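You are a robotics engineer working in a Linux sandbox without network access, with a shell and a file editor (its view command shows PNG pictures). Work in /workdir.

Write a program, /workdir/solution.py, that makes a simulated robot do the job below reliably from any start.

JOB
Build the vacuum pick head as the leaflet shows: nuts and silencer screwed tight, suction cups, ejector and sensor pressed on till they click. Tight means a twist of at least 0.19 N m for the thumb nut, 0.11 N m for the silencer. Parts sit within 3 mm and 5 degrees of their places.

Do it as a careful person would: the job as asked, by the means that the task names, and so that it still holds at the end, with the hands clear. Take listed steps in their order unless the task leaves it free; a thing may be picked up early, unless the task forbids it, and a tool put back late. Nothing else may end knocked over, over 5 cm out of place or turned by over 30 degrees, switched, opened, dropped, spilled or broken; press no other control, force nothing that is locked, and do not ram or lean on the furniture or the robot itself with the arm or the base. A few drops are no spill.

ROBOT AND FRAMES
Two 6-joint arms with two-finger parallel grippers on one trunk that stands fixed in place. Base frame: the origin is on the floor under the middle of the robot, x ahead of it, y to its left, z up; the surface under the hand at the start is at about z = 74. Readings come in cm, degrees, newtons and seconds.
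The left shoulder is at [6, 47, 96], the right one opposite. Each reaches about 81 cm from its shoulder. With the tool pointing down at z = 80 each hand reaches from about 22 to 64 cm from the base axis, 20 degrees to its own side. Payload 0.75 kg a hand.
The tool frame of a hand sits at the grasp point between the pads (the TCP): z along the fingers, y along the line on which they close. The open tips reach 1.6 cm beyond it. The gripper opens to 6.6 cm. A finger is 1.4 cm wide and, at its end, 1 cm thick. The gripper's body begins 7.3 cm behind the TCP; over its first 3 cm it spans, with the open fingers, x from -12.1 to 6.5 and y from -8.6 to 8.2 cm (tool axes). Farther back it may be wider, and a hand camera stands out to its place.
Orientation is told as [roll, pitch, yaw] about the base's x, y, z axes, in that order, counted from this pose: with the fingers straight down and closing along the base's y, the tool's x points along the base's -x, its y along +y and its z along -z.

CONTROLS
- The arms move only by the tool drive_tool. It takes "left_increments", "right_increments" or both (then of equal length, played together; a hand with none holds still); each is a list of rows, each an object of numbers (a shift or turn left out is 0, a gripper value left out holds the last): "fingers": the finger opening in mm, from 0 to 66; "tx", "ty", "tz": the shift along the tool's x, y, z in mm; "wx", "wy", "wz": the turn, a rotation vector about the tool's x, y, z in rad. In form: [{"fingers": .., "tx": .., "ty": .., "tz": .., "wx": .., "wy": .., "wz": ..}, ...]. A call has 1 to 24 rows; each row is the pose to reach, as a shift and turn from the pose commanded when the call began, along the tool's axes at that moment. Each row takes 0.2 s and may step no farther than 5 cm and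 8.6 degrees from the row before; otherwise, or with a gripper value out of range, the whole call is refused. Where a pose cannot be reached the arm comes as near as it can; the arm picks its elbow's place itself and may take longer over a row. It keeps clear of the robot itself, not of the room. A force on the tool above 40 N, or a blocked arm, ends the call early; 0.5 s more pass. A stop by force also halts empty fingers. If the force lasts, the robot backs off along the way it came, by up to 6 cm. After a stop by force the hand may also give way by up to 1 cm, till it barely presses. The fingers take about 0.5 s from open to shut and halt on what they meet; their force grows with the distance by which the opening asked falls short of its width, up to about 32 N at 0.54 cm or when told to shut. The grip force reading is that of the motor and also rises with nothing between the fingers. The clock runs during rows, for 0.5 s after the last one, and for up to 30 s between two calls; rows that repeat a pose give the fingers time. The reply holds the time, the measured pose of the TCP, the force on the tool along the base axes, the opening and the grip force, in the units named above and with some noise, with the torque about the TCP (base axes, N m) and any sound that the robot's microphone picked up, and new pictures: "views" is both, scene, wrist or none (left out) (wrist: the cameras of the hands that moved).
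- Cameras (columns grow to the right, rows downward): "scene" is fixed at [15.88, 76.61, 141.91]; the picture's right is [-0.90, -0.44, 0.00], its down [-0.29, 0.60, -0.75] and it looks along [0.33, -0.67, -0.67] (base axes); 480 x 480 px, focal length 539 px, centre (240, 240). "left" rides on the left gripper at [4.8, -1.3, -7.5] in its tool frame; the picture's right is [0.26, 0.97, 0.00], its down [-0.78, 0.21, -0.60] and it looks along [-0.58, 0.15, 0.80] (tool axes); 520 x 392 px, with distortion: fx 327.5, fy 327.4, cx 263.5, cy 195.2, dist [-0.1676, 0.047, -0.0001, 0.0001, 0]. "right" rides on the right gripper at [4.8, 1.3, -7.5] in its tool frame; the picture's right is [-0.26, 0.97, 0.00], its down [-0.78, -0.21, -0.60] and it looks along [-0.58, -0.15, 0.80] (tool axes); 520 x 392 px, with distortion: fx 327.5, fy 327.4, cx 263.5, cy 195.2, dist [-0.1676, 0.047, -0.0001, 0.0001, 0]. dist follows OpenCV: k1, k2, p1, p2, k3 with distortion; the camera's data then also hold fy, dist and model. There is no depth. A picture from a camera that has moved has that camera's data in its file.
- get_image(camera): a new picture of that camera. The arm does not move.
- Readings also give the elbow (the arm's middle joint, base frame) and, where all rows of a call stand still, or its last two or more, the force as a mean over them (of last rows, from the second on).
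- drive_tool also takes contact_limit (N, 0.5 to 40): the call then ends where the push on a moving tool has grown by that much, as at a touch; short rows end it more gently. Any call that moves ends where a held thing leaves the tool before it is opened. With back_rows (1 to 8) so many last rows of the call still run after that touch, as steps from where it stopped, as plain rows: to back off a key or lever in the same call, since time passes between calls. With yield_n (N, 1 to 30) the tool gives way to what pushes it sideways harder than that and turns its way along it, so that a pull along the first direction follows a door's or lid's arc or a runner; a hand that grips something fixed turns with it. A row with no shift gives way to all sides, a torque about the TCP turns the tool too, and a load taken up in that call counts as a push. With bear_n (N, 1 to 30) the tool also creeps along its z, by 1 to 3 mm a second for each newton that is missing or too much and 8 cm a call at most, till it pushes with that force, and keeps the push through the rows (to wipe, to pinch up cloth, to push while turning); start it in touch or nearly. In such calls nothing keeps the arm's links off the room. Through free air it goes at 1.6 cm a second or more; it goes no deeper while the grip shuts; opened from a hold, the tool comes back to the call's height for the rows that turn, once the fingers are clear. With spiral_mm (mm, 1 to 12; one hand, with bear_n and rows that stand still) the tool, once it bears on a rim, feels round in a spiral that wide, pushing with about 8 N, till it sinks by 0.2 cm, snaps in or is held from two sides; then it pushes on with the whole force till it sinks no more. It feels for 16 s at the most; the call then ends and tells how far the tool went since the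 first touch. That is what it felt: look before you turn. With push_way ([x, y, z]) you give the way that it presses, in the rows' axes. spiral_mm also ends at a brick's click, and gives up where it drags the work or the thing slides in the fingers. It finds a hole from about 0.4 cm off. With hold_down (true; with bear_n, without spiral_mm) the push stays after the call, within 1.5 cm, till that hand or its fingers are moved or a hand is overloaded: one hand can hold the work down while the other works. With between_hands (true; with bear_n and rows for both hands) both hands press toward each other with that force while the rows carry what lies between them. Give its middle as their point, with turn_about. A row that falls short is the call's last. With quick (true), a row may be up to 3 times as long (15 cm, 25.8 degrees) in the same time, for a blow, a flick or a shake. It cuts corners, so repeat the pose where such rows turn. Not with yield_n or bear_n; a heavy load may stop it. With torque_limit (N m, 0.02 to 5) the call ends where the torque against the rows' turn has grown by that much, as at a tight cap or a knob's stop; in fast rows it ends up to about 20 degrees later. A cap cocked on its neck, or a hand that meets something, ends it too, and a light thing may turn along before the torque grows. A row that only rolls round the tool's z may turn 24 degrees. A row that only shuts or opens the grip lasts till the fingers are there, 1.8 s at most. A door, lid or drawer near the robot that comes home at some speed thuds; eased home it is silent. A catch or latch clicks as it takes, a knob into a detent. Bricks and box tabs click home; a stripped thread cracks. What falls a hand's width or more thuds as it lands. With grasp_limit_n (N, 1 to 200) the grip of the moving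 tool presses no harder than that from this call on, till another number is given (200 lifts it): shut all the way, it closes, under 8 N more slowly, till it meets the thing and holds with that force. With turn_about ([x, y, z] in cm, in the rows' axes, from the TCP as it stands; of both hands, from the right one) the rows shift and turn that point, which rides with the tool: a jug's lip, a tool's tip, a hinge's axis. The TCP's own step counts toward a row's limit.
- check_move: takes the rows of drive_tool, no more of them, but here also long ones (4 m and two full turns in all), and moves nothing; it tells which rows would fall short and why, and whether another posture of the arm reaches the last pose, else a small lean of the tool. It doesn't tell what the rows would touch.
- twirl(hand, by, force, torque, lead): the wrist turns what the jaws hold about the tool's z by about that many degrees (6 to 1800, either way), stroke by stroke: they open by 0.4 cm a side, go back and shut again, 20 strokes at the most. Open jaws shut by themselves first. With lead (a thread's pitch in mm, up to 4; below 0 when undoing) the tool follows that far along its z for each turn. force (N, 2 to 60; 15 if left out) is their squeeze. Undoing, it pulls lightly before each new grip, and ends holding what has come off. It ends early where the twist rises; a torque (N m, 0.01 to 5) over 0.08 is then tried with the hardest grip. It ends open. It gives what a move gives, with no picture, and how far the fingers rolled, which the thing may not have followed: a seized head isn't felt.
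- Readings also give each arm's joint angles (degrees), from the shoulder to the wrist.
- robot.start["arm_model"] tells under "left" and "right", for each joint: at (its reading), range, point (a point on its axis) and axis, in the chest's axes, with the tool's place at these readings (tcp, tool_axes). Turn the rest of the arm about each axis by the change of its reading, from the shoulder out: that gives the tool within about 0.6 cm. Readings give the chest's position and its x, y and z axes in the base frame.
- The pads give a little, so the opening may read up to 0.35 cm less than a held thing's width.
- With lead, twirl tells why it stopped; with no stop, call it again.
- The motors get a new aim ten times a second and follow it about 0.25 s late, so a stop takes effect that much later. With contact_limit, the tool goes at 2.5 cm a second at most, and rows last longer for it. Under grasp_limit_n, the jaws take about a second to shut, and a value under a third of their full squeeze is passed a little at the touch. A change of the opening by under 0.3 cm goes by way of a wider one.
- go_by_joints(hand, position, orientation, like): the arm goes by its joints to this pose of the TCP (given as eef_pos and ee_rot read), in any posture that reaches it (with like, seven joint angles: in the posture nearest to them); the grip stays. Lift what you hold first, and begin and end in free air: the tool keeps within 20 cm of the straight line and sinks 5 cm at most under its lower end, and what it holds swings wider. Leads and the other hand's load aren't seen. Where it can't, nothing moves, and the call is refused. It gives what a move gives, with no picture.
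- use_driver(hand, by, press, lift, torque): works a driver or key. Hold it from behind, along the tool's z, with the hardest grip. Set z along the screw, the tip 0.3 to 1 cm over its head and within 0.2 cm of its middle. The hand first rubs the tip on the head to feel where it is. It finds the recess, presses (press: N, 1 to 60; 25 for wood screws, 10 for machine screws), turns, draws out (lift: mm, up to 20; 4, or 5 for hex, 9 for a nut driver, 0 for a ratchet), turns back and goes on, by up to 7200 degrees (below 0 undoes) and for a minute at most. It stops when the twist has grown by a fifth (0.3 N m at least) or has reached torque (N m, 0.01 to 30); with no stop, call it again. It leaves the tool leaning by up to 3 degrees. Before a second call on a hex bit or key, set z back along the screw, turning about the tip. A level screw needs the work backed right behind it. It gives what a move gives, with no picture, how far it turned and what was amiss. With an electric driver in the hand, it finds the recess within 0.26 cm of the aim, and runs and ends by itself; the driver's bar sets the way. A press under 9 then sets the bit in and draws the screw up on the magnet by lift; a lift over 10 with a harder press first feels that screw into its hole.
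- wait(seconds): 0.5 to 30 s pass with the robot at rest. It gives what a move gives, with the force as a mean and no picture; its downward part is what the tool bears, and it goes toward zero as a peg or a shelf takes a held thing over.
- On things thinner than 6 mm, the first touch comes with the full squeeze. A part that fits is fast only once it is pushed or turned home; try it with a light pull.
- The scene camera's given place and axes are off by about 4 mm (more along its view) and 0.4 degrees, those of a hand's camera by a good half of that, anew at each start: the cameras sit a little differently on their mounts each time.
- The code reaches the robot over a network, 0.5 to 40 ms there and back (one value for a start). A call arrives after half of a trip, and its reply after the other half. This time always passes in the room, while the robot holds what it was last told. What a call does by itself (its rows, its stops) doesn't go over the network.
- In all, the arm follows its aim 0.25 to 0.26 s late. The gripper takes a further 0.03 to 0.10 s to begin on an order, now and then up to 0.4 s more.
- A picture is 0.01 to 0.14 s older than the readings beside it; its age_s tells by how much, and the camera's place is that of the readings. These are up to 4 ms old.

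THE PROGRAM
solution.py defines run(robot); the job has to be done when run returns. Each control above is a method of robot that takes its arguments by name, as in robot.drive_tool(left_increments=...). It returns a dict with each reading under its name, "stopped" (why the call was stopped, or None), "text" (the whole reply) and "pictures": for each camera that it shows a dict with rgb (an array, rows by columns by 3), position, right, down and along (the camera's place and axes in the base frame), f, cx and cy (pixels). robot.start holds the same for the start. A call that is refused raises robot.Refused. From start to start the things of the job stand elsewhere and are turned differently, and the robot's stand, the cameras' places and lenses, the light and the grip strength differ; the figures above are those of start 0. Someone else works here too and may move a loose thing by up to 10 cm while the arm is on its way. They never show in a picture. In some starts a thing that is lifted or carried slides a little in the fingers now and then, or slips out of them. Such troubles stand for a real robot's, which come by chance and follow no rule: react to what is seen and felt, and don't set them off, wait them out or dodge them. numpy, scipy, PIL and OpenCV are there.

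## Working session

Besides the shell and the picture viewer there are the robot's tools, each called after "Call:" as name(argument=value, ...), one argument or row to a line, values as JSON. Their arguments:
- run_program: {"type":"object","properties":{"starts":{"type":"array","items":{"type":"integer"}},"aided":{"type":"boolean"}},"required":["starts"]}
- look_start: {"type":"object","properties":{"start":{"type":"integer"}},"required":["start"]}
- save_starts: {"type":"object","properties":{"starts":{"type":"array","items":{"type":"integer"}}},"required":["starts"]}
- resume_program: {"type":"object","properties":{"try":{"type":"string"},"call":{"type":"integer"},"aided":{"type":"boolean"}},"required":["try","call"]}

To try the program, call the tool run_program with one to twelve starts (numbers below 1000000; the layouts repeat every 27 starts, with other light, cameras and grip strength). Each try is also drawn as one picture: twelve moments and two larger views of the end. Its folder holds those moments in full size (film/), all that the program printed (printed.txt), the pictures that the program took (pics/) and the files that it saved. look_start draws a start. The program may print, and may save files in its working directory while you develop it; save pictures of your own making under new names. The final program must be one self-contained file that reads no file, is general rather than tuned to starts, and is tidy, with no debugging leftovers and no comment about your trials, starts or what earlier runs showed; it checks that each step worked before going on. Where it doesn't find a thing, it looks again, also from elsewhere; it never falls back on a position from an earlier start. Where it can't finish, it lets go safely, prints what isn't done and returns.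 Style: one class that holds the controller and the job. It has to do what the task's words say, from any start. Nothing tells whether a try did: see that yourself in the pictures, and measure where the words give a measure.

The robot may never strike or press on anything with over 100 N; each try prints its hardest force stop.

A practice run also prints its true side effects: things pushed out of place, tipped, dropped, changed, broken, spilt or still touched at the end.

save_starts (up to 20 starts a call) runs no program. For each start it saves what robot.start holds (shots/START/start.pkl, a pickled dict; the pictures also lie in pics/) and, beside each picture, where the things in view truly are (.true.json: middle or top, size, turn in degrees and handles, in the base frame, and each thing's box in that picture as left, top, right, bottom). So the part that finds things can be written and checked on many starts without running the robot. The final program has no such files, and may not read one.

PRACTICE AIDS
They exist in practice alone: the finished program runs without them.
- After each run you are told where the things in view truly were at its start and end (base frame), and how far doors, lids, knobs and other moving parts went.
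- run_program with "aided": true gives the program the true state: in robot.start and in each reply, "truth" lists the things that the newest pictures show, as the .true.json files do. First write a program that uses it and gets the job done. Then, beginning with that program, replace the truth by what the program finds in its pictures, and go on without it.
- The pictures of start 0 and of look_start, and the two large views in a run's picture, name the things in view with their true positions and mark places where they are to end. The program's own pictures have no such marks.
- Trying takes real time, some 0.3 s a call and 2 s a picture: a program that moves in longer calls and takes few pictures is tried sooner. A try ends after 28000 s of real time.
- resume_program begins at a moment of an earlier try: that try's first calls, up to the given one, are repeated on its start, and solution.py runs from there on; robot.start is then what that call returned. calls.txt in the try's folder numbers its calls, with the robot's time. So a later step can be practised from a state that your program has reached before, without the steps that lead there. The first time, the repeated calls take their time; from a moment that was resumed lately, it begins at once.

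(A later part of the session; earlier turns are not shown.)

View /workdir/runs/032_start227/film.png

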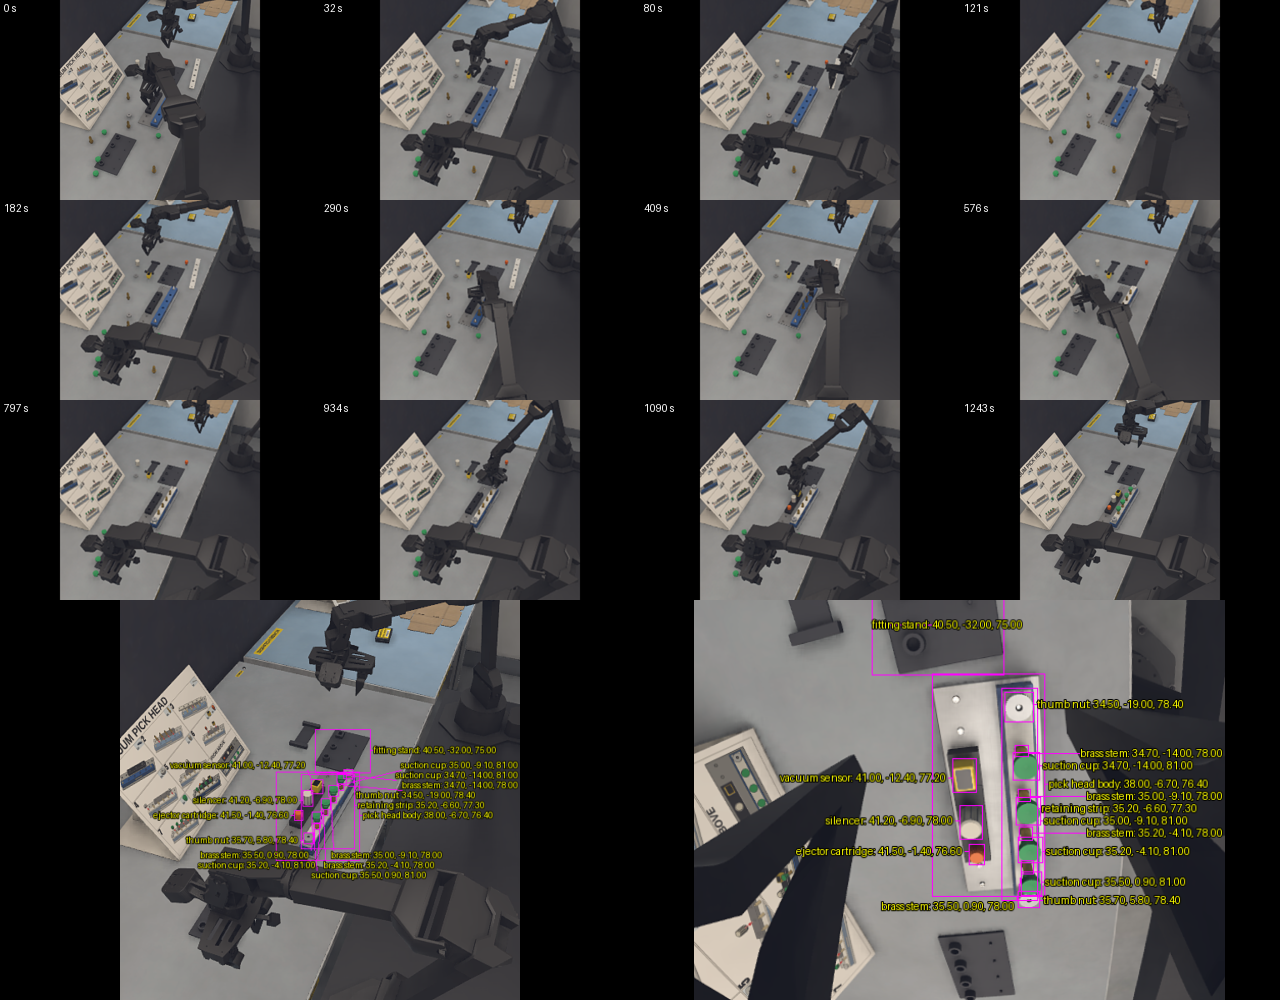

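```bash
cd /workdir; awk '{print $4,$5,$6,$7,$8,$9}' runs/032_start227/calls.txt | sort | uniq -c; ls runs/032_start227/pics | head -5; ls runs/032_start227/film; cat src/d_ctrl.py
```

```text
    571 drive_tool     
    202 get_image     
000_left.json
000_left.png
000_right.json
000_right.png
000_scene.json
00_0s.png
01_32s.png
02_80s.png
03_121s.png
04_182s.png
05_290s.png
06_409s.png
07_576s.png
08_797s.png
09_934s.png
10_1090s.png
11_1243s.png

# ---------------------------------------------------------------------------- controller and job

# Rows of x, y on the hand's own side, height over the table, yaw and lean.
OVERVIEW = ((22, 48, 30, 0, -10), (22, 28, 30, 0, -10), (22, 8, 30, 0, -10), (40, 6, 25, -15, 10),
            (48, 20, 25, 0, 10), (50, 44, 25, 0, 10))
BODY_TURNS = (0, -8, 8, -16, 16, -24, 24, -36, 36, -50, 50, -65, 65, -80, 80)
STROKE, GRIP_PLAY = 150 * DEG, 10 * DEG
# Where a part is tried on its seat after each look: outward from the shoulder, and across.
PECKS = (((0, 0), (-0.17, 0), (0.17, 0)), ((0, 0), (0, 0.17), (0, -0.17)),
         ((0, 0), (-0.3, 0.14), (0.3, -0.14), (-0.3, -0.14), (0.3, 0.14)))


class Unfinished(Exception):
    """The job cannot go on."""


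class Setback(Exception):
    """One attempt at a step has failed; the step may be tried again."""


# A step has also failed where its pictures or poses leave the fitting without an answer.
FAILURES = (Setback, ValueError, cv2.error)


@dataclass
class Load:
    """A part in a hand: its pose in the tool's axes, and that pose as the camera last saw it."""
    hand: str
    kind: Kind
    width: float
    pose: np.ndarray
    seen: np.ndarray


@dataclass
class Move:
    """How a part is to be taken, and the rest that it goes to, unless it goes to its seat."""
    cost: float
    hand: str
    grasp: int
    spin: int
    rest: np.ndarray


class PickHeadBuilder:
    """Calibrates both arms on the body, finds the parts and mounts them in the leaflet's order."""

    def __init__(self, robot):
        self.robot = robot
        self.state = dict(robot.start)
        self.random = np.random.default_rng(0)
        self.shoulder = {hand: np.add(robot.start["chest position"],
                                      robot.start["arm_model"][hand]["point"][1])
                         for hand in HANDS}
        self.aim = {hand: self.resting_aim(hand) for hand in HANDS}
        self.stated_mount = {
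            hand: inverse(self.reading(hand)) @ self.stated_camera(robot.start["pictures"][hand])
            for hand in HANDS}
        self.mount = dict(self.stated_mount)
        self.offsets = {hand: np.zeros(6) for hand in HANDS}
        self.grey = {name: self.table_grey(picture["rgb"])
                     for name, picture in robot.start["pictures"].items()}
        self.lens, self.blind = {}, {}
        for hand in HANDS:
            shot = self.shot_from(hand, robot.start["pictures"][hand])
            self.lens[hand], self.blind[hand] = shot.lens, grown(shot.hidden, 6)
            cv2.rectangle(self.blind[hand], (0, 0), shot.hidden.shape[::-1], 1, 30)
        self.body = None
        self.table = ((20.0, -65.0, 0.0), (79.0, 65.0, 0.0))
        self.fixtures = [Thing(UNSEEN, flat_pose(60, 0, -90 * DEG))]
        self.loose = []
        self.begun, self.filled, self.pushed, self.finished = [], [], [], []
        self.load = None
        self.opening = {hand: self.gap(hand) for hand in HANDS}
        self.sounds = ""
        self.surveys = self.patience = 0
        self.trouble = None

    # ------------------------------------------------------------------------ readings

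    def call(self, control, **arguments):
        reply = getattr(self.robot, control)(**arguments)
        self.state.update(reply)
        self.sounds += "".join(line for line in reply["text"].splitlines() if "heard" in line)
        return reply

    def reading(self, hand):
        """The tool's pose as the motors tell it."""
        pose = shift(*self.state[hand + "_eef_pos"])
        pose[:3, :3] = Rotation.from_euler("xyz", self.state[hand + "_ee_rot"], True).as_matrix()
        return pose @ TOOL_DOWN

    def resting_aim(self, hand):
        """The likely command of an arm at rest: the pose read, less the arm's sag."""
        joints = arm_joints(self.shoulder[hand], self.reading(hand))
        return arm_chain(self.shoulder[hand], joints - (0, 0.72 * DEG, 0, 0, 0, 0))[0]

    def joints(self, hand):
        angles = np.delete(self.state[hand + "_joint angles"], 2) * DEG
        angles[[0, 3, 5]] *= -SIDE[hand]
        return angles

    def gap(self, hand):
        return self.state[hand + "_finger_gap"]

    def holds(self, hand):
        return self.load is not None and self.load.hand == hand

    def corrected(self, hand, joints, reading):
        """The true pose of the tool for this reading."""
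        true, read = (arm_chain(self.shoulder[hand], joints + extra)[0]
                      for extra in (self.offsets[hand], 0))
        return true @ inverse(read) @ reading

    def tool(self, hand):
        return self.corrected(hand, self.joints(hand), self.reading(hand))

    def joints_for(self, hand, tools):
        """What the joints read when the tool truly has this pose, or these poses."""
        return arm_joints(self.shoulder[hand], tools) - self.offsets[hand]

    def posture_cost(self, hand, tools):
        """How awkward tool poses are for an arm; infinite where it does not reach them."""
        joints = self.joints_for(hand, tools)
        _, _, elbow, roll, pitch, spin = np.moveaxis(joints, -1, 0) / DEG
        spare = np.minimum(joints - JOINT_LOW, JOINT_HIGH - joints).min(-1) / DEG
        lean = 1 + tools[..., 2, 2]
        cost = (4 * lean + 25 * excess(lean, 0.45) + (excess(52, elbow) / 20) ** 2
                + (excess(32, pitch) / 14) ** 2 + (excess(np.abs(roll), 30) / 50) ** 2
                + (spin / 250) ** 2 + excess(3, spare))
        return np.where((spare > 0) & (lean < 0.6), cost, np.inf)

    # ------------------------------------------------------------------------ pictures

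    @staticmethod
    def stated_camera(picture):
        pose = shift(*picture["position"])
        axes = np.array([picture[axis] for axis in ("right", "down", "along")]).T
        pose[:3, :3] = Rotation.from_matrix(axes).as_matrix()
        return pose

    @staticmethod
    def table_grey(rgb):
        """The commonest colour among a picture's brighter pixels."""
        colours = rgb[::4, ::4].reshape(-1, 3).astype(float)
        colours = colours[colours.mean(1) > 0.55 * np.percentile(colours.mean(1), 90)]
        grey = np.median(colours, 0)
        for width in (40, 25, 15, 15):
            weights = np.exp(-(norm(colours - grey) / width) ** 2) + 1e-12
            grey = weights @ colours / weights.sum()
        return grey

    def shot_from(self, name, picture):
        rgb = (picture["rgb"] / self.grey[name]).astype(np.float32)
        lens = (picture["f"], picture.get("fy", picture["f"]), picture["cx"], picture["cy"],
                *picture.get("dist", (0, 0))[:2])
        if name not in HANDS:
            return Shot(rgb, lens, self.stated_camera(picture), np.zeros(rgb.shape[:2], np.uint8))
        hidden = finger_mask(lens, rgb.shape[:2], self.mount[name], self.gap(name), 2)
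        return Shot(rgb, lens, self.tool(name) @ self.mount[name], hidden, name,
                    self.joints(name), self.reading(name), self.gap(name))

    def look(self, name):
        return self.shot_from(name, self.call("get_image", camera=name)["pictures"][name])

    # ------------------------------------------------------------------------ motion

    def send(self, hand, steps, fingers, **options):
        """Commands these small motions from the present aim, one a row."""
        rows = [dict(zip(("wx", "wy", "wz", "tx", "ty", "tz"),
                         map(float, step * np.array([1, 1, 1, 10, 10, 10])))) for step in steps]
        if fingers is not None:
            rows[0]["fingers"] = float(np.clip(10 * fingers, 0, 66))
            self.opening[hand] = fingers or self.opening[hand]
        try:
            reply = self.call("drive_tool", **{hand + "_increments": rows}, **options)
        except self.robot.Refused as refusal:
            raise Setback(f"a move was refused: {refusal}") from refusal
        if "hand out of reach" in reply["text"] and not reply["stopped"]:
            reply = dict(reply, stopped="a pose is out of reach")
        if not reply["stopped"]:
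            self.aim[hand] = self.aim[hand] @ motion(steps[-1])
        elif "commanded pose is now the measured one" in reply["stopped"]:
            self.aim[hand] = self.reading(hand)
        else:
            self.aim[hand] = self.resting_aim(hand)
        if self.holds(hand) and self.gap(hand) < self.load.width - 0.7:
            name, gap = self.load.kind.name, self.gap(hand)
            self.load = replace(self.load, width=gap) if gap > 0.3 else None
            raise Setback(f"the {name} has slipped")
        return reply

    def drive(self, hand, aims, fingers=None, **options):
        """Commands these poses, one a row; returns the reply of the last call."""
        for first in range(0, len(aims), 20):
            steps = [vector_of(inverse(self.aim[hand]) @ aim) for aim in aims[first:first + 20]]
            reply = self.send(hand, steps, fingers, **options)
            if reply["stopped"]:
                break
        return reply

    def roll(self, hand, angle, **options):
        """Turns the last joint alone to this angle."""
        way = angle - arm_joints(self.shoulder[hand], self.aim[hand])[5]
        angles = np.r_[np.linspace(0, way, 2 + int(abs(way) / (23.5 * DEG)))[1:], way]
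        return self.send(hand, np.outer(angles, (0, 0, 1, 0, 0, 0)), None, **options)

    def follow(self, hand, path, pace=4.0, rest=1, push=None, **options):
        """Leads the joints along a path of readings, at pace cm a row, allowing for friction.

        With push, a force in base axes, the commands end as far beyond the path as gives that
        force. Without, the way is free, and what the joints miss corrects the known command.
        """
        shoulder = self.shoulder[hand]
        place = self.joints_for(hand, self.tool(hand))
        command = arm_joints(shoulder, self.aim[hand])
        stations, moved = [command], np.zeros(6, bool)
        for goal in path:
            moving = np.abs(goal - place) > SMALLEST_TRIM
            command = np.where(moving, goal + joint_lead(goal, goal > place), command)
            place, moved = np.where(moving, goal, place), moved | moving
            stations.append(command)
        if push is not None:
            stations.append(command + self.levers(hand)[3:].T @ push / JOINT_STIFFNESS)
        reply = self.drive(hand, self.rows_along(hand, stations, pace, rest), **options)
        if push is None and not reply["stopped"]:
            miss = self.joints_for(hand, self.tool(hand)) - place
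            miss -= 0.6 * np.clip(miss, -JOINT_SCATTER, JOINT_SCATTER)
            self.aim[hand] = arm_chain(shoulder, command + miss * moved)[0]
        return reply

    def rows_along(self, hand, stations, pace, rest):
        """Poses along a path of joint commands, no farther apart than a row may step."""
        dense = np.concatenate([np.linspace(a, b, 2 + int(np.abs(b - a).max() / (1.0 * DEG)))[1:]
                                for a, b in zip(stations, stations[1:])])
        poses = [self.aim[hand]] + [arm_chain(self.shoulder[hand], joints)[0] for joints in dense]
        rows = [poses[0]]
        for pose, following in zip(poses[1:], poses[2:]):
            step = inverse(rows[-1]) @ following
            if norm(step[:3, 3]) > pace or np.trace(step) < 2 + 2 * np.cos(8.3 * DEG):
                rows.append(pose)
        return rows[1:] + [poses[-1]] * (1 + rest)

    def slide(self, hand, tool, pace=2.0, **options):
        """Moves the tool straight to a nearby pose."""
        start = self.tool(hand)
        whole = vector_of(inverse(start) @ tool)
        count = 1 + int(max(norm(whole[3:]) / 1.5, norm(whole[:3]) / (6 * DEG)))
        path = self.joints_for(hand, np.array([start @ motion(whole * (i + 1) / count)
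                                               for i in range(count)]))
        if np.isnan(path).any():
            raise Setback("a pose is out of reach")
        return self.follow(hand, path, pace, **options)

    def settle(self, hand, tool, across=0.06, upright=0.2, tries=6):
        """Trims the joints till the tool truly rests at the pose.

        Once height and lean are right, only the joints with little friction are used.
        """
        for attempt in range(tries + 1):
            now = self.tool(hand)
            miss = np.r_[vector_of(tool @ inverse(now))[:3], tool[:3, 3] - now[:3, 3]]
            roughly = abs(miss[5]) < upright and norm(miss[:2]) < 1.1 * DEG
            if roughly and norm(miss[3:5]) < across and abs(miss[2]) < (0.2 + 3 * across) * DEG:
                return True
            if attempt == tries:
                return False
            place = self.joints_for(hand, now)
            free, rows = ([0, 4, 5], [2, 3, 4]) if roughly else (list(range(6)),) * 2
            change = np.zeros(6)
            change[free] = np.linalg.solve(self.levers(hand)[np.ix_(rows, free)], miss[rows])
            if not np.abs(change).max() < 12 * DEG:
                raise Setback("the arm does not come to its pose")
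            if self.follow(hand, [place + change], 2.0, 0)["stopped"]:
                return False

    def reach(self, hand, tool, across, upright, tries=3, pace=2.0):
        """Brings the tool straight to a nearby pose in free air, and trims it there."""
        stopped = self.slide(hand, tool, pace)["stopped"]
        if not stopped:
            self.settle(hand, tool, across, upright, tries)
        if stopped or norm((tool - self.tool(hand))[:3, 3]) > 0.8:
            raise Setback("the hand did not get to its place")

    def descend(self, hand, tool, across):
        """Comes down to a pose close over something, in steps that cannot overshoot it."""
        for height in (1.5, 0.6):
            if self.tool(hand)[2, 3] > tool[2, 3] + height + 0.5:
                self.slide(hand, shift(z=height) @ tool)
        self.reach(hand, tool, across, 0.25)

    def bear_down(self, hand, force):
        """Presses down harder by this force, without a move aside."""
        return self.follow(hand, [], 0.3, 2, -force * UP)

    def wiggle(self, hand, size):
        """Stirs and twists the tool about its place, by the joints that have little friction."""
        angles = np.arange(1, 17) * np.pi / 4
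        ways = size * np.c_[3 * DEG * np.sin(1.5 * angles), np.cos(angles), np.sin(angles)]
        joints = np.tile(arm_joints(self.shoulder[hand], self.aim[hand]), (18, 1))
        joints[:16, [0, 4, 5]] += np.linalg.solve(self.levers(hand)[2:5, [0, 4, 5]], ways.T).T
        return self.drive(hand, [arm_chain(self.shoulder[hand], row)[0] for row in joints])

    def levers(self, hand):
        """The tool's small motion about its own place for a radian of each joint, as columns."""
        tool, screws = arm_chain(self.shoulder[hand], self.joints(hand) + self.offsets[hand])
        return adjoint(shift(*-tool[:3, 3])) @ screws

    def relax(self, hand):
        """Commands the pose that the arm has, so that it presses on nothing."""
        joints = self.joints_for(hand, self.tool(hand))
        leads = joint_lead(joints, True) + joint_lead(joints, False)
        sag = (0, 0.28 * leads[1], 0.14 * DEG, 0, 0, 0)
        stations = [arm_joints(self.shoulder[hand], self.aim[hand]), joints + sag]
        self.drive(hand, self.rows_along(hand, stations, 1.0, 0))

    def set_fingers(self, hand, gap, squeeze=200):
        return self.drive(hand, [self.aim[hand]] * 2, fingers=gap, grasp_limit_n=squeeze)

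    def way_is_clear(self, hand, tools):
        """Whether a path soon rises above the parts, and keeps off all that is known."""
        load = points_of(self.load) if self.holds(hand) else ()
        wide = self.gap(hand) if self.holds(hand) else 6.6
        places = tools[:, :3, 3]
        for things, wanted, slope in (([], 9.5, 0.6), (self.things(), 2.5, 0.2)):
            room = gripper_room(tools, min(self.gap(hand), 4), wide, things, wanted, load)
            ends = [room[end] + slope * norm((places - places[end])[:, :2]) for end in (0, -1)]
            if (room < np.minimum(np.minimum(*ends), wanted) - 0.5).any():
                return False
        return True

    def swing_to(self, hand, tool, **options):
        """Moves the tool to a pose by the joints, the shoulder lifting it as far as is needed."""
        shoulder, offsets = self.shoulder[hand], self.offsets[hand]
        start, end = self.joints_for(hand, np.array([self.tool(hand), tool]))
        if np.isnan(end).any():
            raise Setback("a pose is out of reach")
        lifts = sorted(product((0, 5, 10, 16, 24, 34), repeat=2), key=sum)
        for first, last in DEG * np.multiply.outer(lifts, (0, -1, 0, 0, 0, 0)):
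            path = [start, start + first, end + last, end]
            joints = np.concatenate([np.linspace(a, b, 2 + int(np.abs(b - a).max() / (3 * DEG)))
                                     for a, b in zip(path, path[1:])])
            if self.way_is_clear(hand, np.array([arm_chain(shoulder, row + offsets)[0]
                                                 for row in joints])):
                break
        else:
            note("no clear way")  #D
            path = [start, start + first / 2, end + last / 2, end]
        reply = self.follow(hand, path[1:], **options)
        if reply["stopped"]:
            raise Setback("the arm was stopped on its way: " + reply["stopped"])

    def park(self, hand):
        """Takes a hand out of the other one's way, over its own side of the table."""
        rest = leaning_tool(*self.shoulder[hand][:2] + (24, 0), TABLE + 26)
        if norm(self.tool(hand)[:3, 3] - rest[:3, 3]) > 4:
            self.swing_to(hand, rest)

    def travel(self, hand, tool, **options):
        self.park(HANDS[1 - HANDS.index(hand)])
        self.swing_to(hand, tool, **options)

    # ------------------------------------------------------------------------ vantage points

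    def vantages(self, hand, points, distances, count):
        """Tool poses in free air that show the points; their lines of sight, shares and costs."""
        target, draw = points.mean(0), partial(self.random.uniform, size=count)
        angles = np.c_[draw(-180, 180), draw(0, 55), draw(-180, 180)]
        tools = np.tile(np.eye(4), (count, 1, 1))
        tools[:, :3, :3] = Rotation.from_euler("ZYZ", angles, True).as_matrix() @ TOOL_DOWN[:3, :3]
        lines = unit(sight_lines(self.lens[hand], np.c_[draw(215, 305), draw(70, 230)]))
        lines = np.einsum("nij,nj->ni", (tools @ self.mount[hand])[:, :3, :3], lines)
        tools[:, :3, 3] = (target - lines * draw(*distances)[:, None]
                           - (tools @ self.mount[hand])[:, :3, 3])
        costs = self.posture_cost(hand, tools)
        good = np.flatnonzero(np.isfinite(costs) & (lines[:, 2] < -0.55))[:200]
        good = good[(gripper_room(tools[good], 4.0, 6.6, self.things(), 3.0) > 2.5)
                    & (tools[good, 2, 3] > TABLE + 8.5)]
        cameras = tools[good] @ self.mount[hand]
        pixels = project(self.lens[hand], carry_all(np.linalg.inv(cameras), points))
        shares = (sample(self.blind[hand], pixels, 1) == 0).mean(1) if len(good) else good
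        return tools[good], lines[good], shares, costs[good]

    def view(self, points, distances, earlier=(), slope=60 * DEG, hands=HANDS):
        """Takes a picture of the points from about this slope, and unlike the earlier ones."""
        target, choices = points.mean(0), []
        for hand in [shot.hand for shot in earlier[:1]] or hands:
            tools, lines, shares, costs = self.vantages(hand, points, distances, 2500)
            rays = target - lines[:, None] * np.arange(3.5, 12)[:, None]
            blocked = (1 - room_at(self.things(), rays, 1.0).min(1)).clip(0, 1)
            costs += 8 * (1 - shares) + 3 * blocked
            costs += 2.5 * np.abs(np.arcsin(-lines[:, 2]) - slope)
            costs += 0.6 * np.abs(self.joints_for(hand, tools) - self.joints(hand)).max(1)
            for shot in earlier:
                costs += 7 * excess(0.6, norm(lines - unit(target - shot.camera[:3, 3])))
            choices += [(cost, hand, tool) for cost, tool in zip(costs, tools)]
        if not choices:
            raise Setback("a place cannot be looked at")
        _, hand, tool = min(choices, key=lambda choice: choice[0])
        self.travel(hand, tool, fingers=6.6)
        return self.look(hand)

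    def views(self, points, distances):
        first = self.view(points, distances)
        return [first, self.view(points, distances, [first])]

    # ------------------------------------------------------------------------ calibration

    def camera_of(self, shot):
        """Where the camera was for a shot, by the calibration as it now stands."""
        return self.corrected(shot.hand, shot.joints, shot.reading) @ self.mount[shot.hand]

    def calibration_slopes(self, hand, joints, body):
        """How the body's pose, as seen, changes with joint offsets, camera mount and body."""
        tool, screws = arm_chain(self.shoulder[hand], joints + self.offsets[hand])
        slopes = np.zeros((6, 27))
        first = 12 * HANDS.index(hand)
        slopes[:, first:first + 6] = -adjoint(inverse(body)) @ screws
        slopes[:, first + 6:first + 12] = -adjoint(inverse(body) @ tool @ self.mount[hand])
        slopes[2:5, 24:] = np.eye(3)
        return slopes

    def solve_calibration(self, views, finger_fits):
        """Fits joint offsets, camera mounts and the body's place to all views of the body.

        Returns the covariance of the result and each view's misfit.
        """
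        joint_prior = np.diag(1 / (np.array([1.5, 1.0, 1.5, 3.0, 3.0, 3.0]) * DEG) ** 2)
        mount_prior = firmness(0.25 * DEG, (0.15, 0.15, 0.35))
        for _ in range(8):
            information, pull, misfits = np.zeros((27, 27)), np.zeros(27), []
            information[24:, 24:] = np.diag([10, 0.05, 0.05])
            for first, hand in zip((0, 12), HANDS):
                arm, mount = slice(first, first + 6), slice(first + 6, first + 12)
                information[arm, arm] += joint_prior
                pull[arm] -= joint_prior @ self.offsets[hand]
                ties = [(self.stated_mount[hand], mount_prior)] + finger_fits[hand]
                for target, weight in ties:
                    information[mount, mount] += weight
                    pull[mount] += weight @ vector_of(inverse(self.mount[hand]) @ target)
            for shot, local, weight in views:
                miss = vector_of(inverse(self.body) @ self.camera_of(shot) @ local)
                slopes = self.calibration_slopes(shot.hand, shot.joints, self.body)
                misfits.append(np.sqrt(miss @ weight @ miss / 6))
                weight = weight / (1 + (misfits[-1] / 3) ** 2)
                information += slopes.T @ weight @ slopes
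                pull += slopes.T @ weight @ miss
            change = np.linalg.solve(information, pull)
            for first, hand in zip((0, 12), HANDS):
                self.offsets[hand] = self.offsets[hand] + change[first:first + 6]
                self.mount[hand] = self.mount[hand] @ motion(change[first + 6:first + 12])
            self.body = self.body @ motion(np.r_[0, 0, change[24:], 0])
        return np.linalg.inv(information), np.array(misfits)

    def fit_fingers(self, shot):
        """The camera's mount as the outline of the fingers shows it, and its information."""
        bare = replace(shot, camera=np.eye(4), hidden=np.zeros_like(shot.hidden))
        fit = fit_model([bare], finger_edges, inverse(self.mount[shot.hand]),
                        firmness(0.3 * DEG, 0.4), (14, 8, 4, 2, 2))
        if fit.share < 0.6:
            return []
        spread = np.linalg.inv(fit.information + firmness(5 * DEG, 5.0))
        spread += np.linalg.inv(firmness(0.5 * DEG, 0.04))
        to_camera = adjoint(fit.pose)
        return [(inverse(fit.pose), np.linalg.inv(to_camera @ spread @ to_camera.T))]

    def sight_body(self, shot, spread, search):
        """The body's pose in the axes of a camera known only to this spread, and its weight."""
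        camera = self.camera_of(shot)
        shots, guess = [replace(shot, camera=camera)], self.body
        if search:
            yaws = bearing(self.body[:3, 0]) + np.arange(-12, 13, 3) * DEG
            guess, _ = search_body(shots, self.body[:3, 3], 12, yaws)
        prior = np.linalg.inv(spread + np.linalg.inv(firmness(1 * DEG, 1.0 if search else 0.3)))
        fit = fit_model(shots, partial(body_edges, details=False), guess, prior, (16, 10, 6, 4))
        fit = fit_model(shots, body_edges, fit.pose, firmness(10 * DEG, 5.0), (5, 3, 2, 2))
        if fit.share < 0.6 or fit.count < 100:
            return []
        local = inverse(camera) @ fit.pose
        to_body = adjoint(inverse(local))
        spread = to_body @ np.linalg.inv(firmness(0.06 * DEG, 0.03)) @ to_body.T
        spread += 2 * np.linalg.inv(fit.information + firmness(10 * DEG, 5.0))
        return [(shot, local, np.linalg.inv(spread))]

    def locate_body(self, shots):
        """Finds the body roughly; tells whether the shots show it."""
        body, merit = search_body(shots, (45, 0), 36, np.arange(0, 360, 6) * DEG)
        note("body", body[:2, 3], bearing(body[:3, 0]) / DEG, merit)  #D
        self.body = body if merit > 0.45 else None
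        return merit > 0.45

    def calibrate(self):
        """Learns how far the joints' readings and the cameras' stated places are off."""
        shots, views, finger_fits = [], [], {hand: [] for hand in HANDS}
        covariance, _ = self.solve_calibration(views, finger_fits)
        for hand in sorted(HANDS, key=lambda name: -SIDE[name] * self.body[1, 3]):
            for _ in range(14):
                good = sum(shot.hand == hand for shot, _, _ in views)
                tools, _, shares, costs = self.vantages(hand, self.outline(), (24, 46), 6000)
                tools = tools[(shares >= min(0.9, shares.max(initial=0))) & (costs < 4)]
                if good == 7 or not len(tools):
                    break
                slopes = [self.calibration_slopes(hand, joints, self.body)
                          for joints in self.joints_for(hand, tools)]
                spreads = [slope @ covariance @ slope.T for slope in slopes]
                gains = np.linalg.slogdet(np.eye(6) + firmness(0.15 * DEG, 0.06) @ spreads)[1]
                choice = np.argmax(gains - 0.04 * norm(tools[:, :3, 3] - self.body[:3, 3]))
                self.travel(hand, tools[choice], fingers=6.6 if good < 5 else 4.0)
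                shots.append(self.look(hand))
                finger_fits[hand] += self.fit_fingers(shots[-1])
                views += self.sight_body(shots[-1], spreads[choice], True)
                covariance, _ = self.solve_calibration(views, finger_fits)
        views = [view for shot in shots for view in self.sight_body(shot, np.zeros((6, 6)), False)]
        _, misfits = self.solve_calibration(views, finger_fits)
        note("calibrated", len(shots), misfits, self.body[:2, 3], bearing(self.body[:3, 0]) / DEG, [self.offsets[h] / DEG for h in HANDS])  #D
        return all(sum(misfit < 3.5 for (shot, _, _), misfit in zip(views, misfits)
                       if shot.hand == hand) >= 5 for hand in HANDS)
```

```bash
cd /workdir; cat src/e_plan.py; sed -n 160,216p src/f_job.py
```

```text
    # ------------------------------------------------------------------------ what stands where

    def mounted(self, body, but=None):
        return [Thing(seat.kind, body @ seat.pose) for seat in without(self.filled, but)]

    def things(self, *left_out, but=None):
        """All that is known to stand on the table, less some loose things or one seat's part."""
        body = [] if self.body is None else [Thing(BODY, self.body)]
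        loose = without(self.loose, *left_out)
        return [PEDESTAL] + body + self.mounted(self.body, but) + self.fixtures + loose

    def stands(self):
        return [thing for thing in self.fixtures if thing.kind in STANDS]

    def supports(self):
        """The things that a loose part may stand on."""
        return [thing for thing in self.things(*self.loose) if thing.kind in (BODY, STRIP) + STANDS]

    def wanted(self, kind):
        return count_of(kind, without(SEATS, *self.filled))

    def overview(self, count):
        """Pictures of the whole table from both hands, from other places for each count."""
        ahead, aside, spin = ((0, 0, 0), (0, -4, 20), (2, 2, -15))[count % 3]
        shots = []
        for hand in sorted(HANDS, key=lambda name: abs(self.tool(name)[1, 3])):
            for x, y, height, yaw, lean in OVERVIEW:
                tool = leaning_tool(x + ahead * (x < 45), SIDE[hand] * (y + aside), TABLE + height,
                                    SIDE[hand] * (yaw + spin) * DEG, lean * DEG)
                if np.isfinite(self.posture_cost(hand, tool)):
                    self.travel(hand, tool, fingers=6.6)
                    shots.append(self.look(hand))
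        return shots

    def refit_body(self, shots):
        """Corrects the body's place; tells whether the shots show it about there."""
        for reaches in ((10, 6, 4, 2, 2), (22, 15, 10, 6, 4, 2, 2)):
            fit = fit_model(shots, partial(assembly_edges, self.filled), self.body,
                            firmness((0.05 * DEG, 0.05 * DEG, 2 * DEG), (0.5, 0.5, 0.005)), reaches)
            note("  body", vector_of(inverse(self.body) @ fit.pose)[2:5] * (57.3, 1, 1), fit.count, round(fit.share, 2))  #D
            if fit.share > 0.55 and fit.count > 25:
                self.body = flat_pose(*fit.pose[:2, 3], bearing(fit.pose[:3, 0]))
                return True
        return False

    def outline(self):
        return carry(self.body, body_edge_sets()[0][0][::4])

    def find_body(self, shots):
        """Finds the body in shots, where it was or else wherever it has gone."""
        if self.refit_body(fullest_shots(shots, self.outline(), 3)):
            return
        before = self.body
        found, _ = search_body(shots, self.body[:3, 3], 25, np.arange(0, 360, 4) * DEG,
                               not self.wanted(STRIP))
        for self.body in (found, before):
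            if self.refit_body(self.views(self.outline(), (28, 40))):
                return
        raise Setback("the body is not to be seen")

    def survey(self):
        """Finds everything on the table anew."""
        shots = self.overview(self.surveys)
        self.surveys += 1
        self.table = find_table(shots)
        self.find_body(shots)
        self.fixtures, self.loose = [find_leaflet(shots)], []
        if self.wanted(STRIP):
            self.loose = [find_strip(shots, self.table, self.things())]
        for kind in STANDS:
            self.fixtures.append(find_stand(shots, kind, self.table, self.things()))
        self.fixtures = [thing for thing in self.fixtures if thing.merit > 0.3]
        self.loose += self.new_parts(shots, self.table, without(SEATS, *self.filled))
        note("survey", report(self))  #D

    def new_parts(self, shots, area, expected):
        """The small loose parts that the shots show within an area.

        Expected grey parts that do not show by colour or bore are looked for by their edges.
        """
        trays = [thing for thing in self.fixtures if thing.kind in TRAYS]
        small = [part for part in self.loose if part.kind is not STRIP]
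        known = without(self.things(*small), *trays)
        known += [Thing(seat.kind, self.body @ seat.pose) for seat in self.begun]
        parts = find_parts(shots, partial(telltale_spots, known, area), self.supports())
        parts = [part for i, part in enumerate(parts) if part.merit > (
            0.3 if count_of(part.kind, parts[:i]) < self.wanted(part.kind) else 0.55)]
        for kind in (NUT, SILENCER):
            sure = [part for part in parts if part.merit > 0.45 or part.kind is not kind]
            lacking = count_of(kind, expected) - count_of(kind, sure)
            if lacking > 0:
                inner = np.add(area, [[2], [-2]])
                more = find_parts(shots, partial(strange_spots, known + sure, trays, inner, [kind]),
                                  self.supports())
                note("second pass", kind.name, report(self, more[:4]))  #D
                more = [part for part in more[:lacking] if part.merit > 0.55]
                parts = more + [part for part in parts if room_at(more, middle_of(part)) > 0.5]
        return parts

    def inspect(self, part):
        """Looks closely at a part and its neighbours; returns it as it now is."""
        middle = middle_of(part)
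        if part.kind is STRIP:
            shots = self.views(points_of(part), (22, 34))
            strip = fitted_strip(shots, part.pose)
            if strip.merit < 0.7:
                strip = max(strip, find_strip(shots, self.table, self.things(part)), key=merit_of)
            self.loose[self.loose.index(part)] = strip
            if strip.merit < 0.6:
                raise Setback("the strip is not where it was")
        else:
            shots = self.views(middle + ring_of(3.5), (17, 24))
        for stand in self.stands():
            fit = fit_thing([masked(shot, self.loose) for shot in shots], stand.kind, stand.pose,
                            FLAT, (12, 8, 4, 2))
            if fit.share > 0.65 and fit.count > 60:
                stand.pose = fit.pose
        area = np.clip([middle - 9, middle + 9], *self.table)
        found = self.new_parts(shots, area, [part])
        self.loose = found + [old for old in self.loose if old.kind is STRIP or not (
            room_at(found, middle_of(old)) < 0.8 or over(area, middle_of(old), 2)
            and min(view_cost(shot, middle_of(old)) for shot in shots) < 40)]
        note("inspect", part.kind.name, middle, report(self, found + [p for p in self.loose if p.kind is STRIP is part.kind]))  #D
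        again = [new for new in self.loose if new.kind is part.kind and new is not part
                 and new.merit > 0.4 and (new.kind is STRIP or norm(middle_of(new) - middle) < 3.5)]
        if not again:
            raise Setback(f"the {part.kind.name} is not where it was")
        return min(again, key=lambda new: norm(middle_of(new) - middle))

    # ------------------------------------------------------------------------ planning

    def tool_costs(self, tools, widths, things, seat=None, least=0.18):
        """How awkward and how cramped it is to come to tool poses, indexed [hand, grasp, spin].

        At a screwed seat the tool must be upright and have room for whole turns.
        """
        raised = shift(z=3.5 + (seat.travel if seat else 0)) @ tools
        stages = np.array([tools, raised, tools @ shift(z=-5)])
        costs = np.array([self.posture_cost(hand, stages).max(0) for hand in HANDS])
        reached = np.isfinite(costs).any(0)
        screwed = seat is not None and seat.twist > 0
        if screwed:
            costs[:, tools[..., 2, 2] > -np.cos(5 * DEG)] = np.inf
            reached[:] = np.isfinite(costs).any((0, 2))[:, None]
        rooms = np.full(reached.shape, 1.0)
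        for width in np.unique(widths):
            which = reached & (widths == width)[:, None]
            ways = np.array([tools[which], tools[which] @ shift(z=-2.5)])
            rooms[which] = gripper_room(ways, width - 0.2, width + OPENING, things, 1.0).min(0)
        if screwed:
            rooms[:] = rooms.min(1, keepdims=True)
        costs += np.where(rooms > least, 4 * excess(0.7, rooms), np.inf)
        return costs * (1 if seat is None else 1.5)

    def handling_costs(self, kind, pose, things, seat=None):
        """The cost of holding a part in this pose, indexed [hand, grasp, spin]."""
        tools, widths, own = grasps_of(kind)
        return self.tool_costs(pose @ tools, widths, things, seat) + own[:, None] / 2

    def resting_places(self, kind, things, ways, count, side=0.0):
        """For each way of resting, some well spread poses with free room, at about y = side."""
        places = np.array([(x, y, TABLE) for x in np.arange(max(self.table[0][0] + 4, 28), 62, 2.0)
                           for y in np.arange(-56, 57, 2.0)])
        along = np.linspace(-1, 1, 9)[:, None] * excess(kind.solids[0].half[0], 1.4)
        poses = []
        for attitude in ways:
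            line = places[:, None] + along * attitude[:3, 0]
            room = room_at(things, line + UP, 6.0).min(1) * over(self.table, line, 3).all(1)
            merits = np.where(room > 3.2, room, -np.inf) - 0.08 * norm(places[:, :2] - (34, side))
            for _ in range(count):
                if merits.max() > -np.inf:
                    place = places[merits.argmax()]
                    poses.append(resting(kind, attitude, place, TABLE))
                    merits[norm(places - place) < 9] = -np.inf
        return poses

    def best_move(self, source, rests, tables, onward):
        """The cheapest move to one of the rests, given their costs and what follows on each."""
        totals = source.min(2) + tables + np.reshape(onward, (-1, 1, 1))
        rest, hand, grasp = np.unravel_index(totals.argmin(), totals.shape)
        return Move(totals.min(), HANDS[hand], grasp, source[hand, grasp].argmin(), rests[rest])

    def way_to_seat(self, part, seat, things, effort=3):
        """The first move of a part's cheapest way to its seat, if need be by rests on the table."""
        kind = part.kind
        source = self.handling_costs(kind, part.pose, things)
        rests = [None]
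        tables = [self.handling_costs(kind, self.body @ seat.pose, things, seat).min(2)]
        ways = attitudes(kind, 24 if kind is STRIP else 8)
        upright = [way for way in ways if way[2, 2] > 0.9]
        lying = [way for way in ways if abs(way[2, 2]) < 0.2]
        for more, count in (([], 0), (upright, 4 + 8 // len(upright)), (lying, 3))[:effort]:
            for rest in self.resting_places(kind, things, more, count):
                rests.append(rest)
                tables.append(self.handling_costs(kind, rest, things).min(2))
            steps = np.array([(table + np.array(tables)).min((1, 2)) for table in tables]) + 4
            onward = np.r_[0, np.full(len(rests) - 1, np.inf)]
            for _ in range(3):
                onward = np.minimum(onward, (steps + onward).min(1))
            move = self.best_move(source, rests, np.array(tables), onward)
            if move.cost < 9 or np.isinf(source).all() or np.isinf(tables[0]).all():
                break
        return move

    def way_aside(self, part, keep_clear=()):
        """The move that takes a part to a free place away from the given things."""
        things = self.things(part)
        ways = [way for way in attitudes(part.kind, 24 if part.kind is STRIP else 8)
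                if way[2, 2] > 0.9 or abs(way[2, 2] - part.pose[2, 2]) < 0.3]
        rests = self.resting_places(part.kind, things + list(keep_clear), ways, 2 + 6 // len(ways),
                                    0.7 * part.pose[1, 3])
        if not rests:
            raise Setback("there is no free place on the table")
        tables = [self.handling_costs(part.kind, rest, things).min(2) for rest in rests]
        return self.best_move(self.handling_costs(part.kind, level(part), things), rests,
                              np.array(tables), [3 * (rest[2, 2] < 0.9) for rest in rests])

    def overreach(self, bodies):
        """How far the farthest unfinished seat lies beyond the hands' reach, for each pose."""
        seats = without(SEATS, *self.finished)
        places = carry_all(bodies, np.array([seat.pose[:3, 3] for seat in seats]))
        spans = np.min([norm((places - self.shoulder[hand])[..., :2]) for hand in HANDS], 0)
        return (spans - [UPRIGHT_REACH if seat.twist else LEANING_REACH for seat in seats]).max(-1)

    def way_of_body(self):
        """The least drag that brings the seats in reach, and the parts in its way."""
        slides = np.array(list(product(range(-22, 5), range(-16, 17), BODY_TURNS)))
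        place = np.r_[self.body[:2, 3], bearing(self.body[:3, 0])]
        goals = flat_poses(place + slides * (1, 1, DEG))
        corners = carry_all(goals, corners_of(BODY.solids[0]))
        good = (self.overreach(goals) < -1.5) & over(self.table, corners, 0.5).all(1)
        slides, goals = slides[good], goals[good]
        stages = np.linalg.inv(flat_poses(place + np.linspace(0, slides * (1, 1, DEG), 7, axis=1)))
        costs, blockers = norm(slides[:, :2]) + 0.2 * np.abs(slides[:, 2]), {}
        for thing in self.fixtures + self.loose:
            points = carry_all(stages, points_of(thing))
            room = outside(PLATE, points[..., 0], points[..., 1]).min(2)
            blockers[thing] = room.min(1) < np.minimum(room[:, 0] - 0.2, 1.3)
            costs += np.where(blockers[thing], 6 if thing in self.loose else np.inf, 0)
        for i in np.argsort(costs)[:min(60, np.isfinite(costs).sum())]:
            in_way = [part for part in self.loose if blockers[part][i]]
            others = self.fixtures + without(self.loose, *in_way)
            source, table = (self.handling_costs(
                BODY, pose, [*others, Thing(BODY_BUT_BAR, pose), *self.mounted(pose)])
                for pose in (self.body, goals[i]))
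            move = self.best_move(source, [goals[i]], table.min(2)[None], 0)
            if move.cost < np.inf:
                return move, in_way
        raise Setback("the body cannot be brought within reach")

    def way_of_sweep(self, strip):
        """The hand that draws the strip nearer, its first and last pose, and the strip's end pose.

        Drawn off its middle, the strip also swings round.
        """
        hand = min(HANDS, key=lambda name: norm(strip.pose[:3, 3] - self.shoulder[name]))
        flat = flat_pose(*strip.pose[:2, 3], bearing(strip.pose[:3, 0]), strip.pose[2, 3])
        if (flat[:3, 3] - self.shoulder[hand]) @ flat[:3, 1] < 0:
            flat = flat @ turn(z=np.pi)
        things, choices = self.things(strip), []
        for x in np.arange(-12, 13, 1.5):
            lever = np.sign(x) * max(abs(x) - 3.6, 0)
            starts = np.array([flat @ leaning_tool(x, 3.0, 0.45, np.pi / 2, lean * DEG)
                               @ shift(-0.5, 0, -1.6) for lean in range(0, 55, 5)])
            for way in range(2, 13, 2):
                swung = turn(z=-way * lever / (lever ** 2 + STRIP_BOX[1][0] ** 2 / 3))
                goal = flat @ shift(lever, -way) @ swung @ shift(-lever)
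                if room_at(things, points_of(Thing(STRIP, goal)) + 0.1 * UP).min() < 2.4:
                    break
                ends = shift(*-(way + 1.0) * flat[:3, 1]) @ starts
                costs = self.tool_costs(np.stack([starts, ends], 1), np.full(len(starts), 5.3),
                                        things, least=0)[HANDS.index(hand)].max(1)
                best, cost = costs.argmin(), costs.min() + 0.2 * abs(x) - 0.5 * way
                choices.append((cost, starts[best], ends[best], goal))
        cost, *poses = min(choices, key=lambda choice: choice[0], default=(np.inf,))
        note("SWEEP", cost, [pose[:3, 3] for pose in poses])  #D
        if np.isinf(cost):
            raise Setback("the strip lies out of reach")
        return hand, *poses

            miss = (goal - self.tool(hand))[:3, 3] * (1, 1, 0)
            note("  haul", miss, pull, self.tool(hand)[2, 3] - goal[2, 3])  #D
            if norm(miss) < 0.5:
                break
            pull = pull + unit(miss) * min(4 * norm(miss), 7)

    def sweep_strip(self, strip):
        """Draws a strip that lies beyond a grasp nearer, with the open fingers behind it."""
        hand, start, end, goal = self.way_of_sweep(strip)
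        self.travel(hand, shift(z=3.5) @ start, fingers=6.6)
        self.sight_part(hand, strip, (14, 9, 5, 3, 2))
        self.descend(hand, start, 0.3)
        self.slide(hand, shift(z=-0.5) @ start, 0.3)
        self.haul(hand, shift(z=-0.5) @ end)
        self.slide(hand, shift(*unit((start - end)[:3, 3]) + UP) @ self.tool(hand))
        self.slide(hand, shift(z=4) @ self.tool(hand))
        strip.pose = goal

    # ------------------------------------------------------------------------ mounting

    def fetch(self, seat):
        """Lifts a part for a seat, after whatever moves it takes to hold it rightly for that."""
        part = None
        while True:
            self.spend()
            if part is None:
                parts = [part for part in self.loose if part.kind is seat.kind]
                if not parts:
                    raise Setback(f"no {seat.kind.name} is to be seen")
                part = min(parts, key=lambda part: min(
                    self.way_to_seat(part, seat, self.things(part), 1).cost, 20) - 5 * part.merit)
            part = self.inspect(part)
            if is_askew(part):
                move = self.way_aside(part)
            else:
                move = self.way_to_seat(part, seat, self.things(part))
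            if np.isinf(move.cost):
                self.make_room(part, seat)
            elif move.rest is not None:
                part = self.shift_part(part, move)
            else:
                note("FETCH", part.kind.name, describe(part, move))  #D
                return self.lift(part, move)

    def make_room(self, part, seat):
        """Takes away a neighbour that bars a part's way, or draws the strip nearer."""
        ends = [part, Thing(seat.kind, self.body @ seat.pose)]
        near = sorted(without(self.loose, part),
                      key=lambda other: room_at(ends, points_of(other), 20.0).min())[:3]
        clearing = Thing(CLEARING, shift(*middle_of(part)[:2], TABLE))
        for gone in [[other] for other in near] + [near[:2], near]:
            if gone and self.way_to_seat(part, seat, self.things(part, *gone)).cost < np.inf:
                return self.put_aside(gone[0], [clearing])
        if part.kind is not STRIP:
            raise Setback(f"the {part.kind.name} cannot be grasped")
        return self.sweep_strip(part)
```

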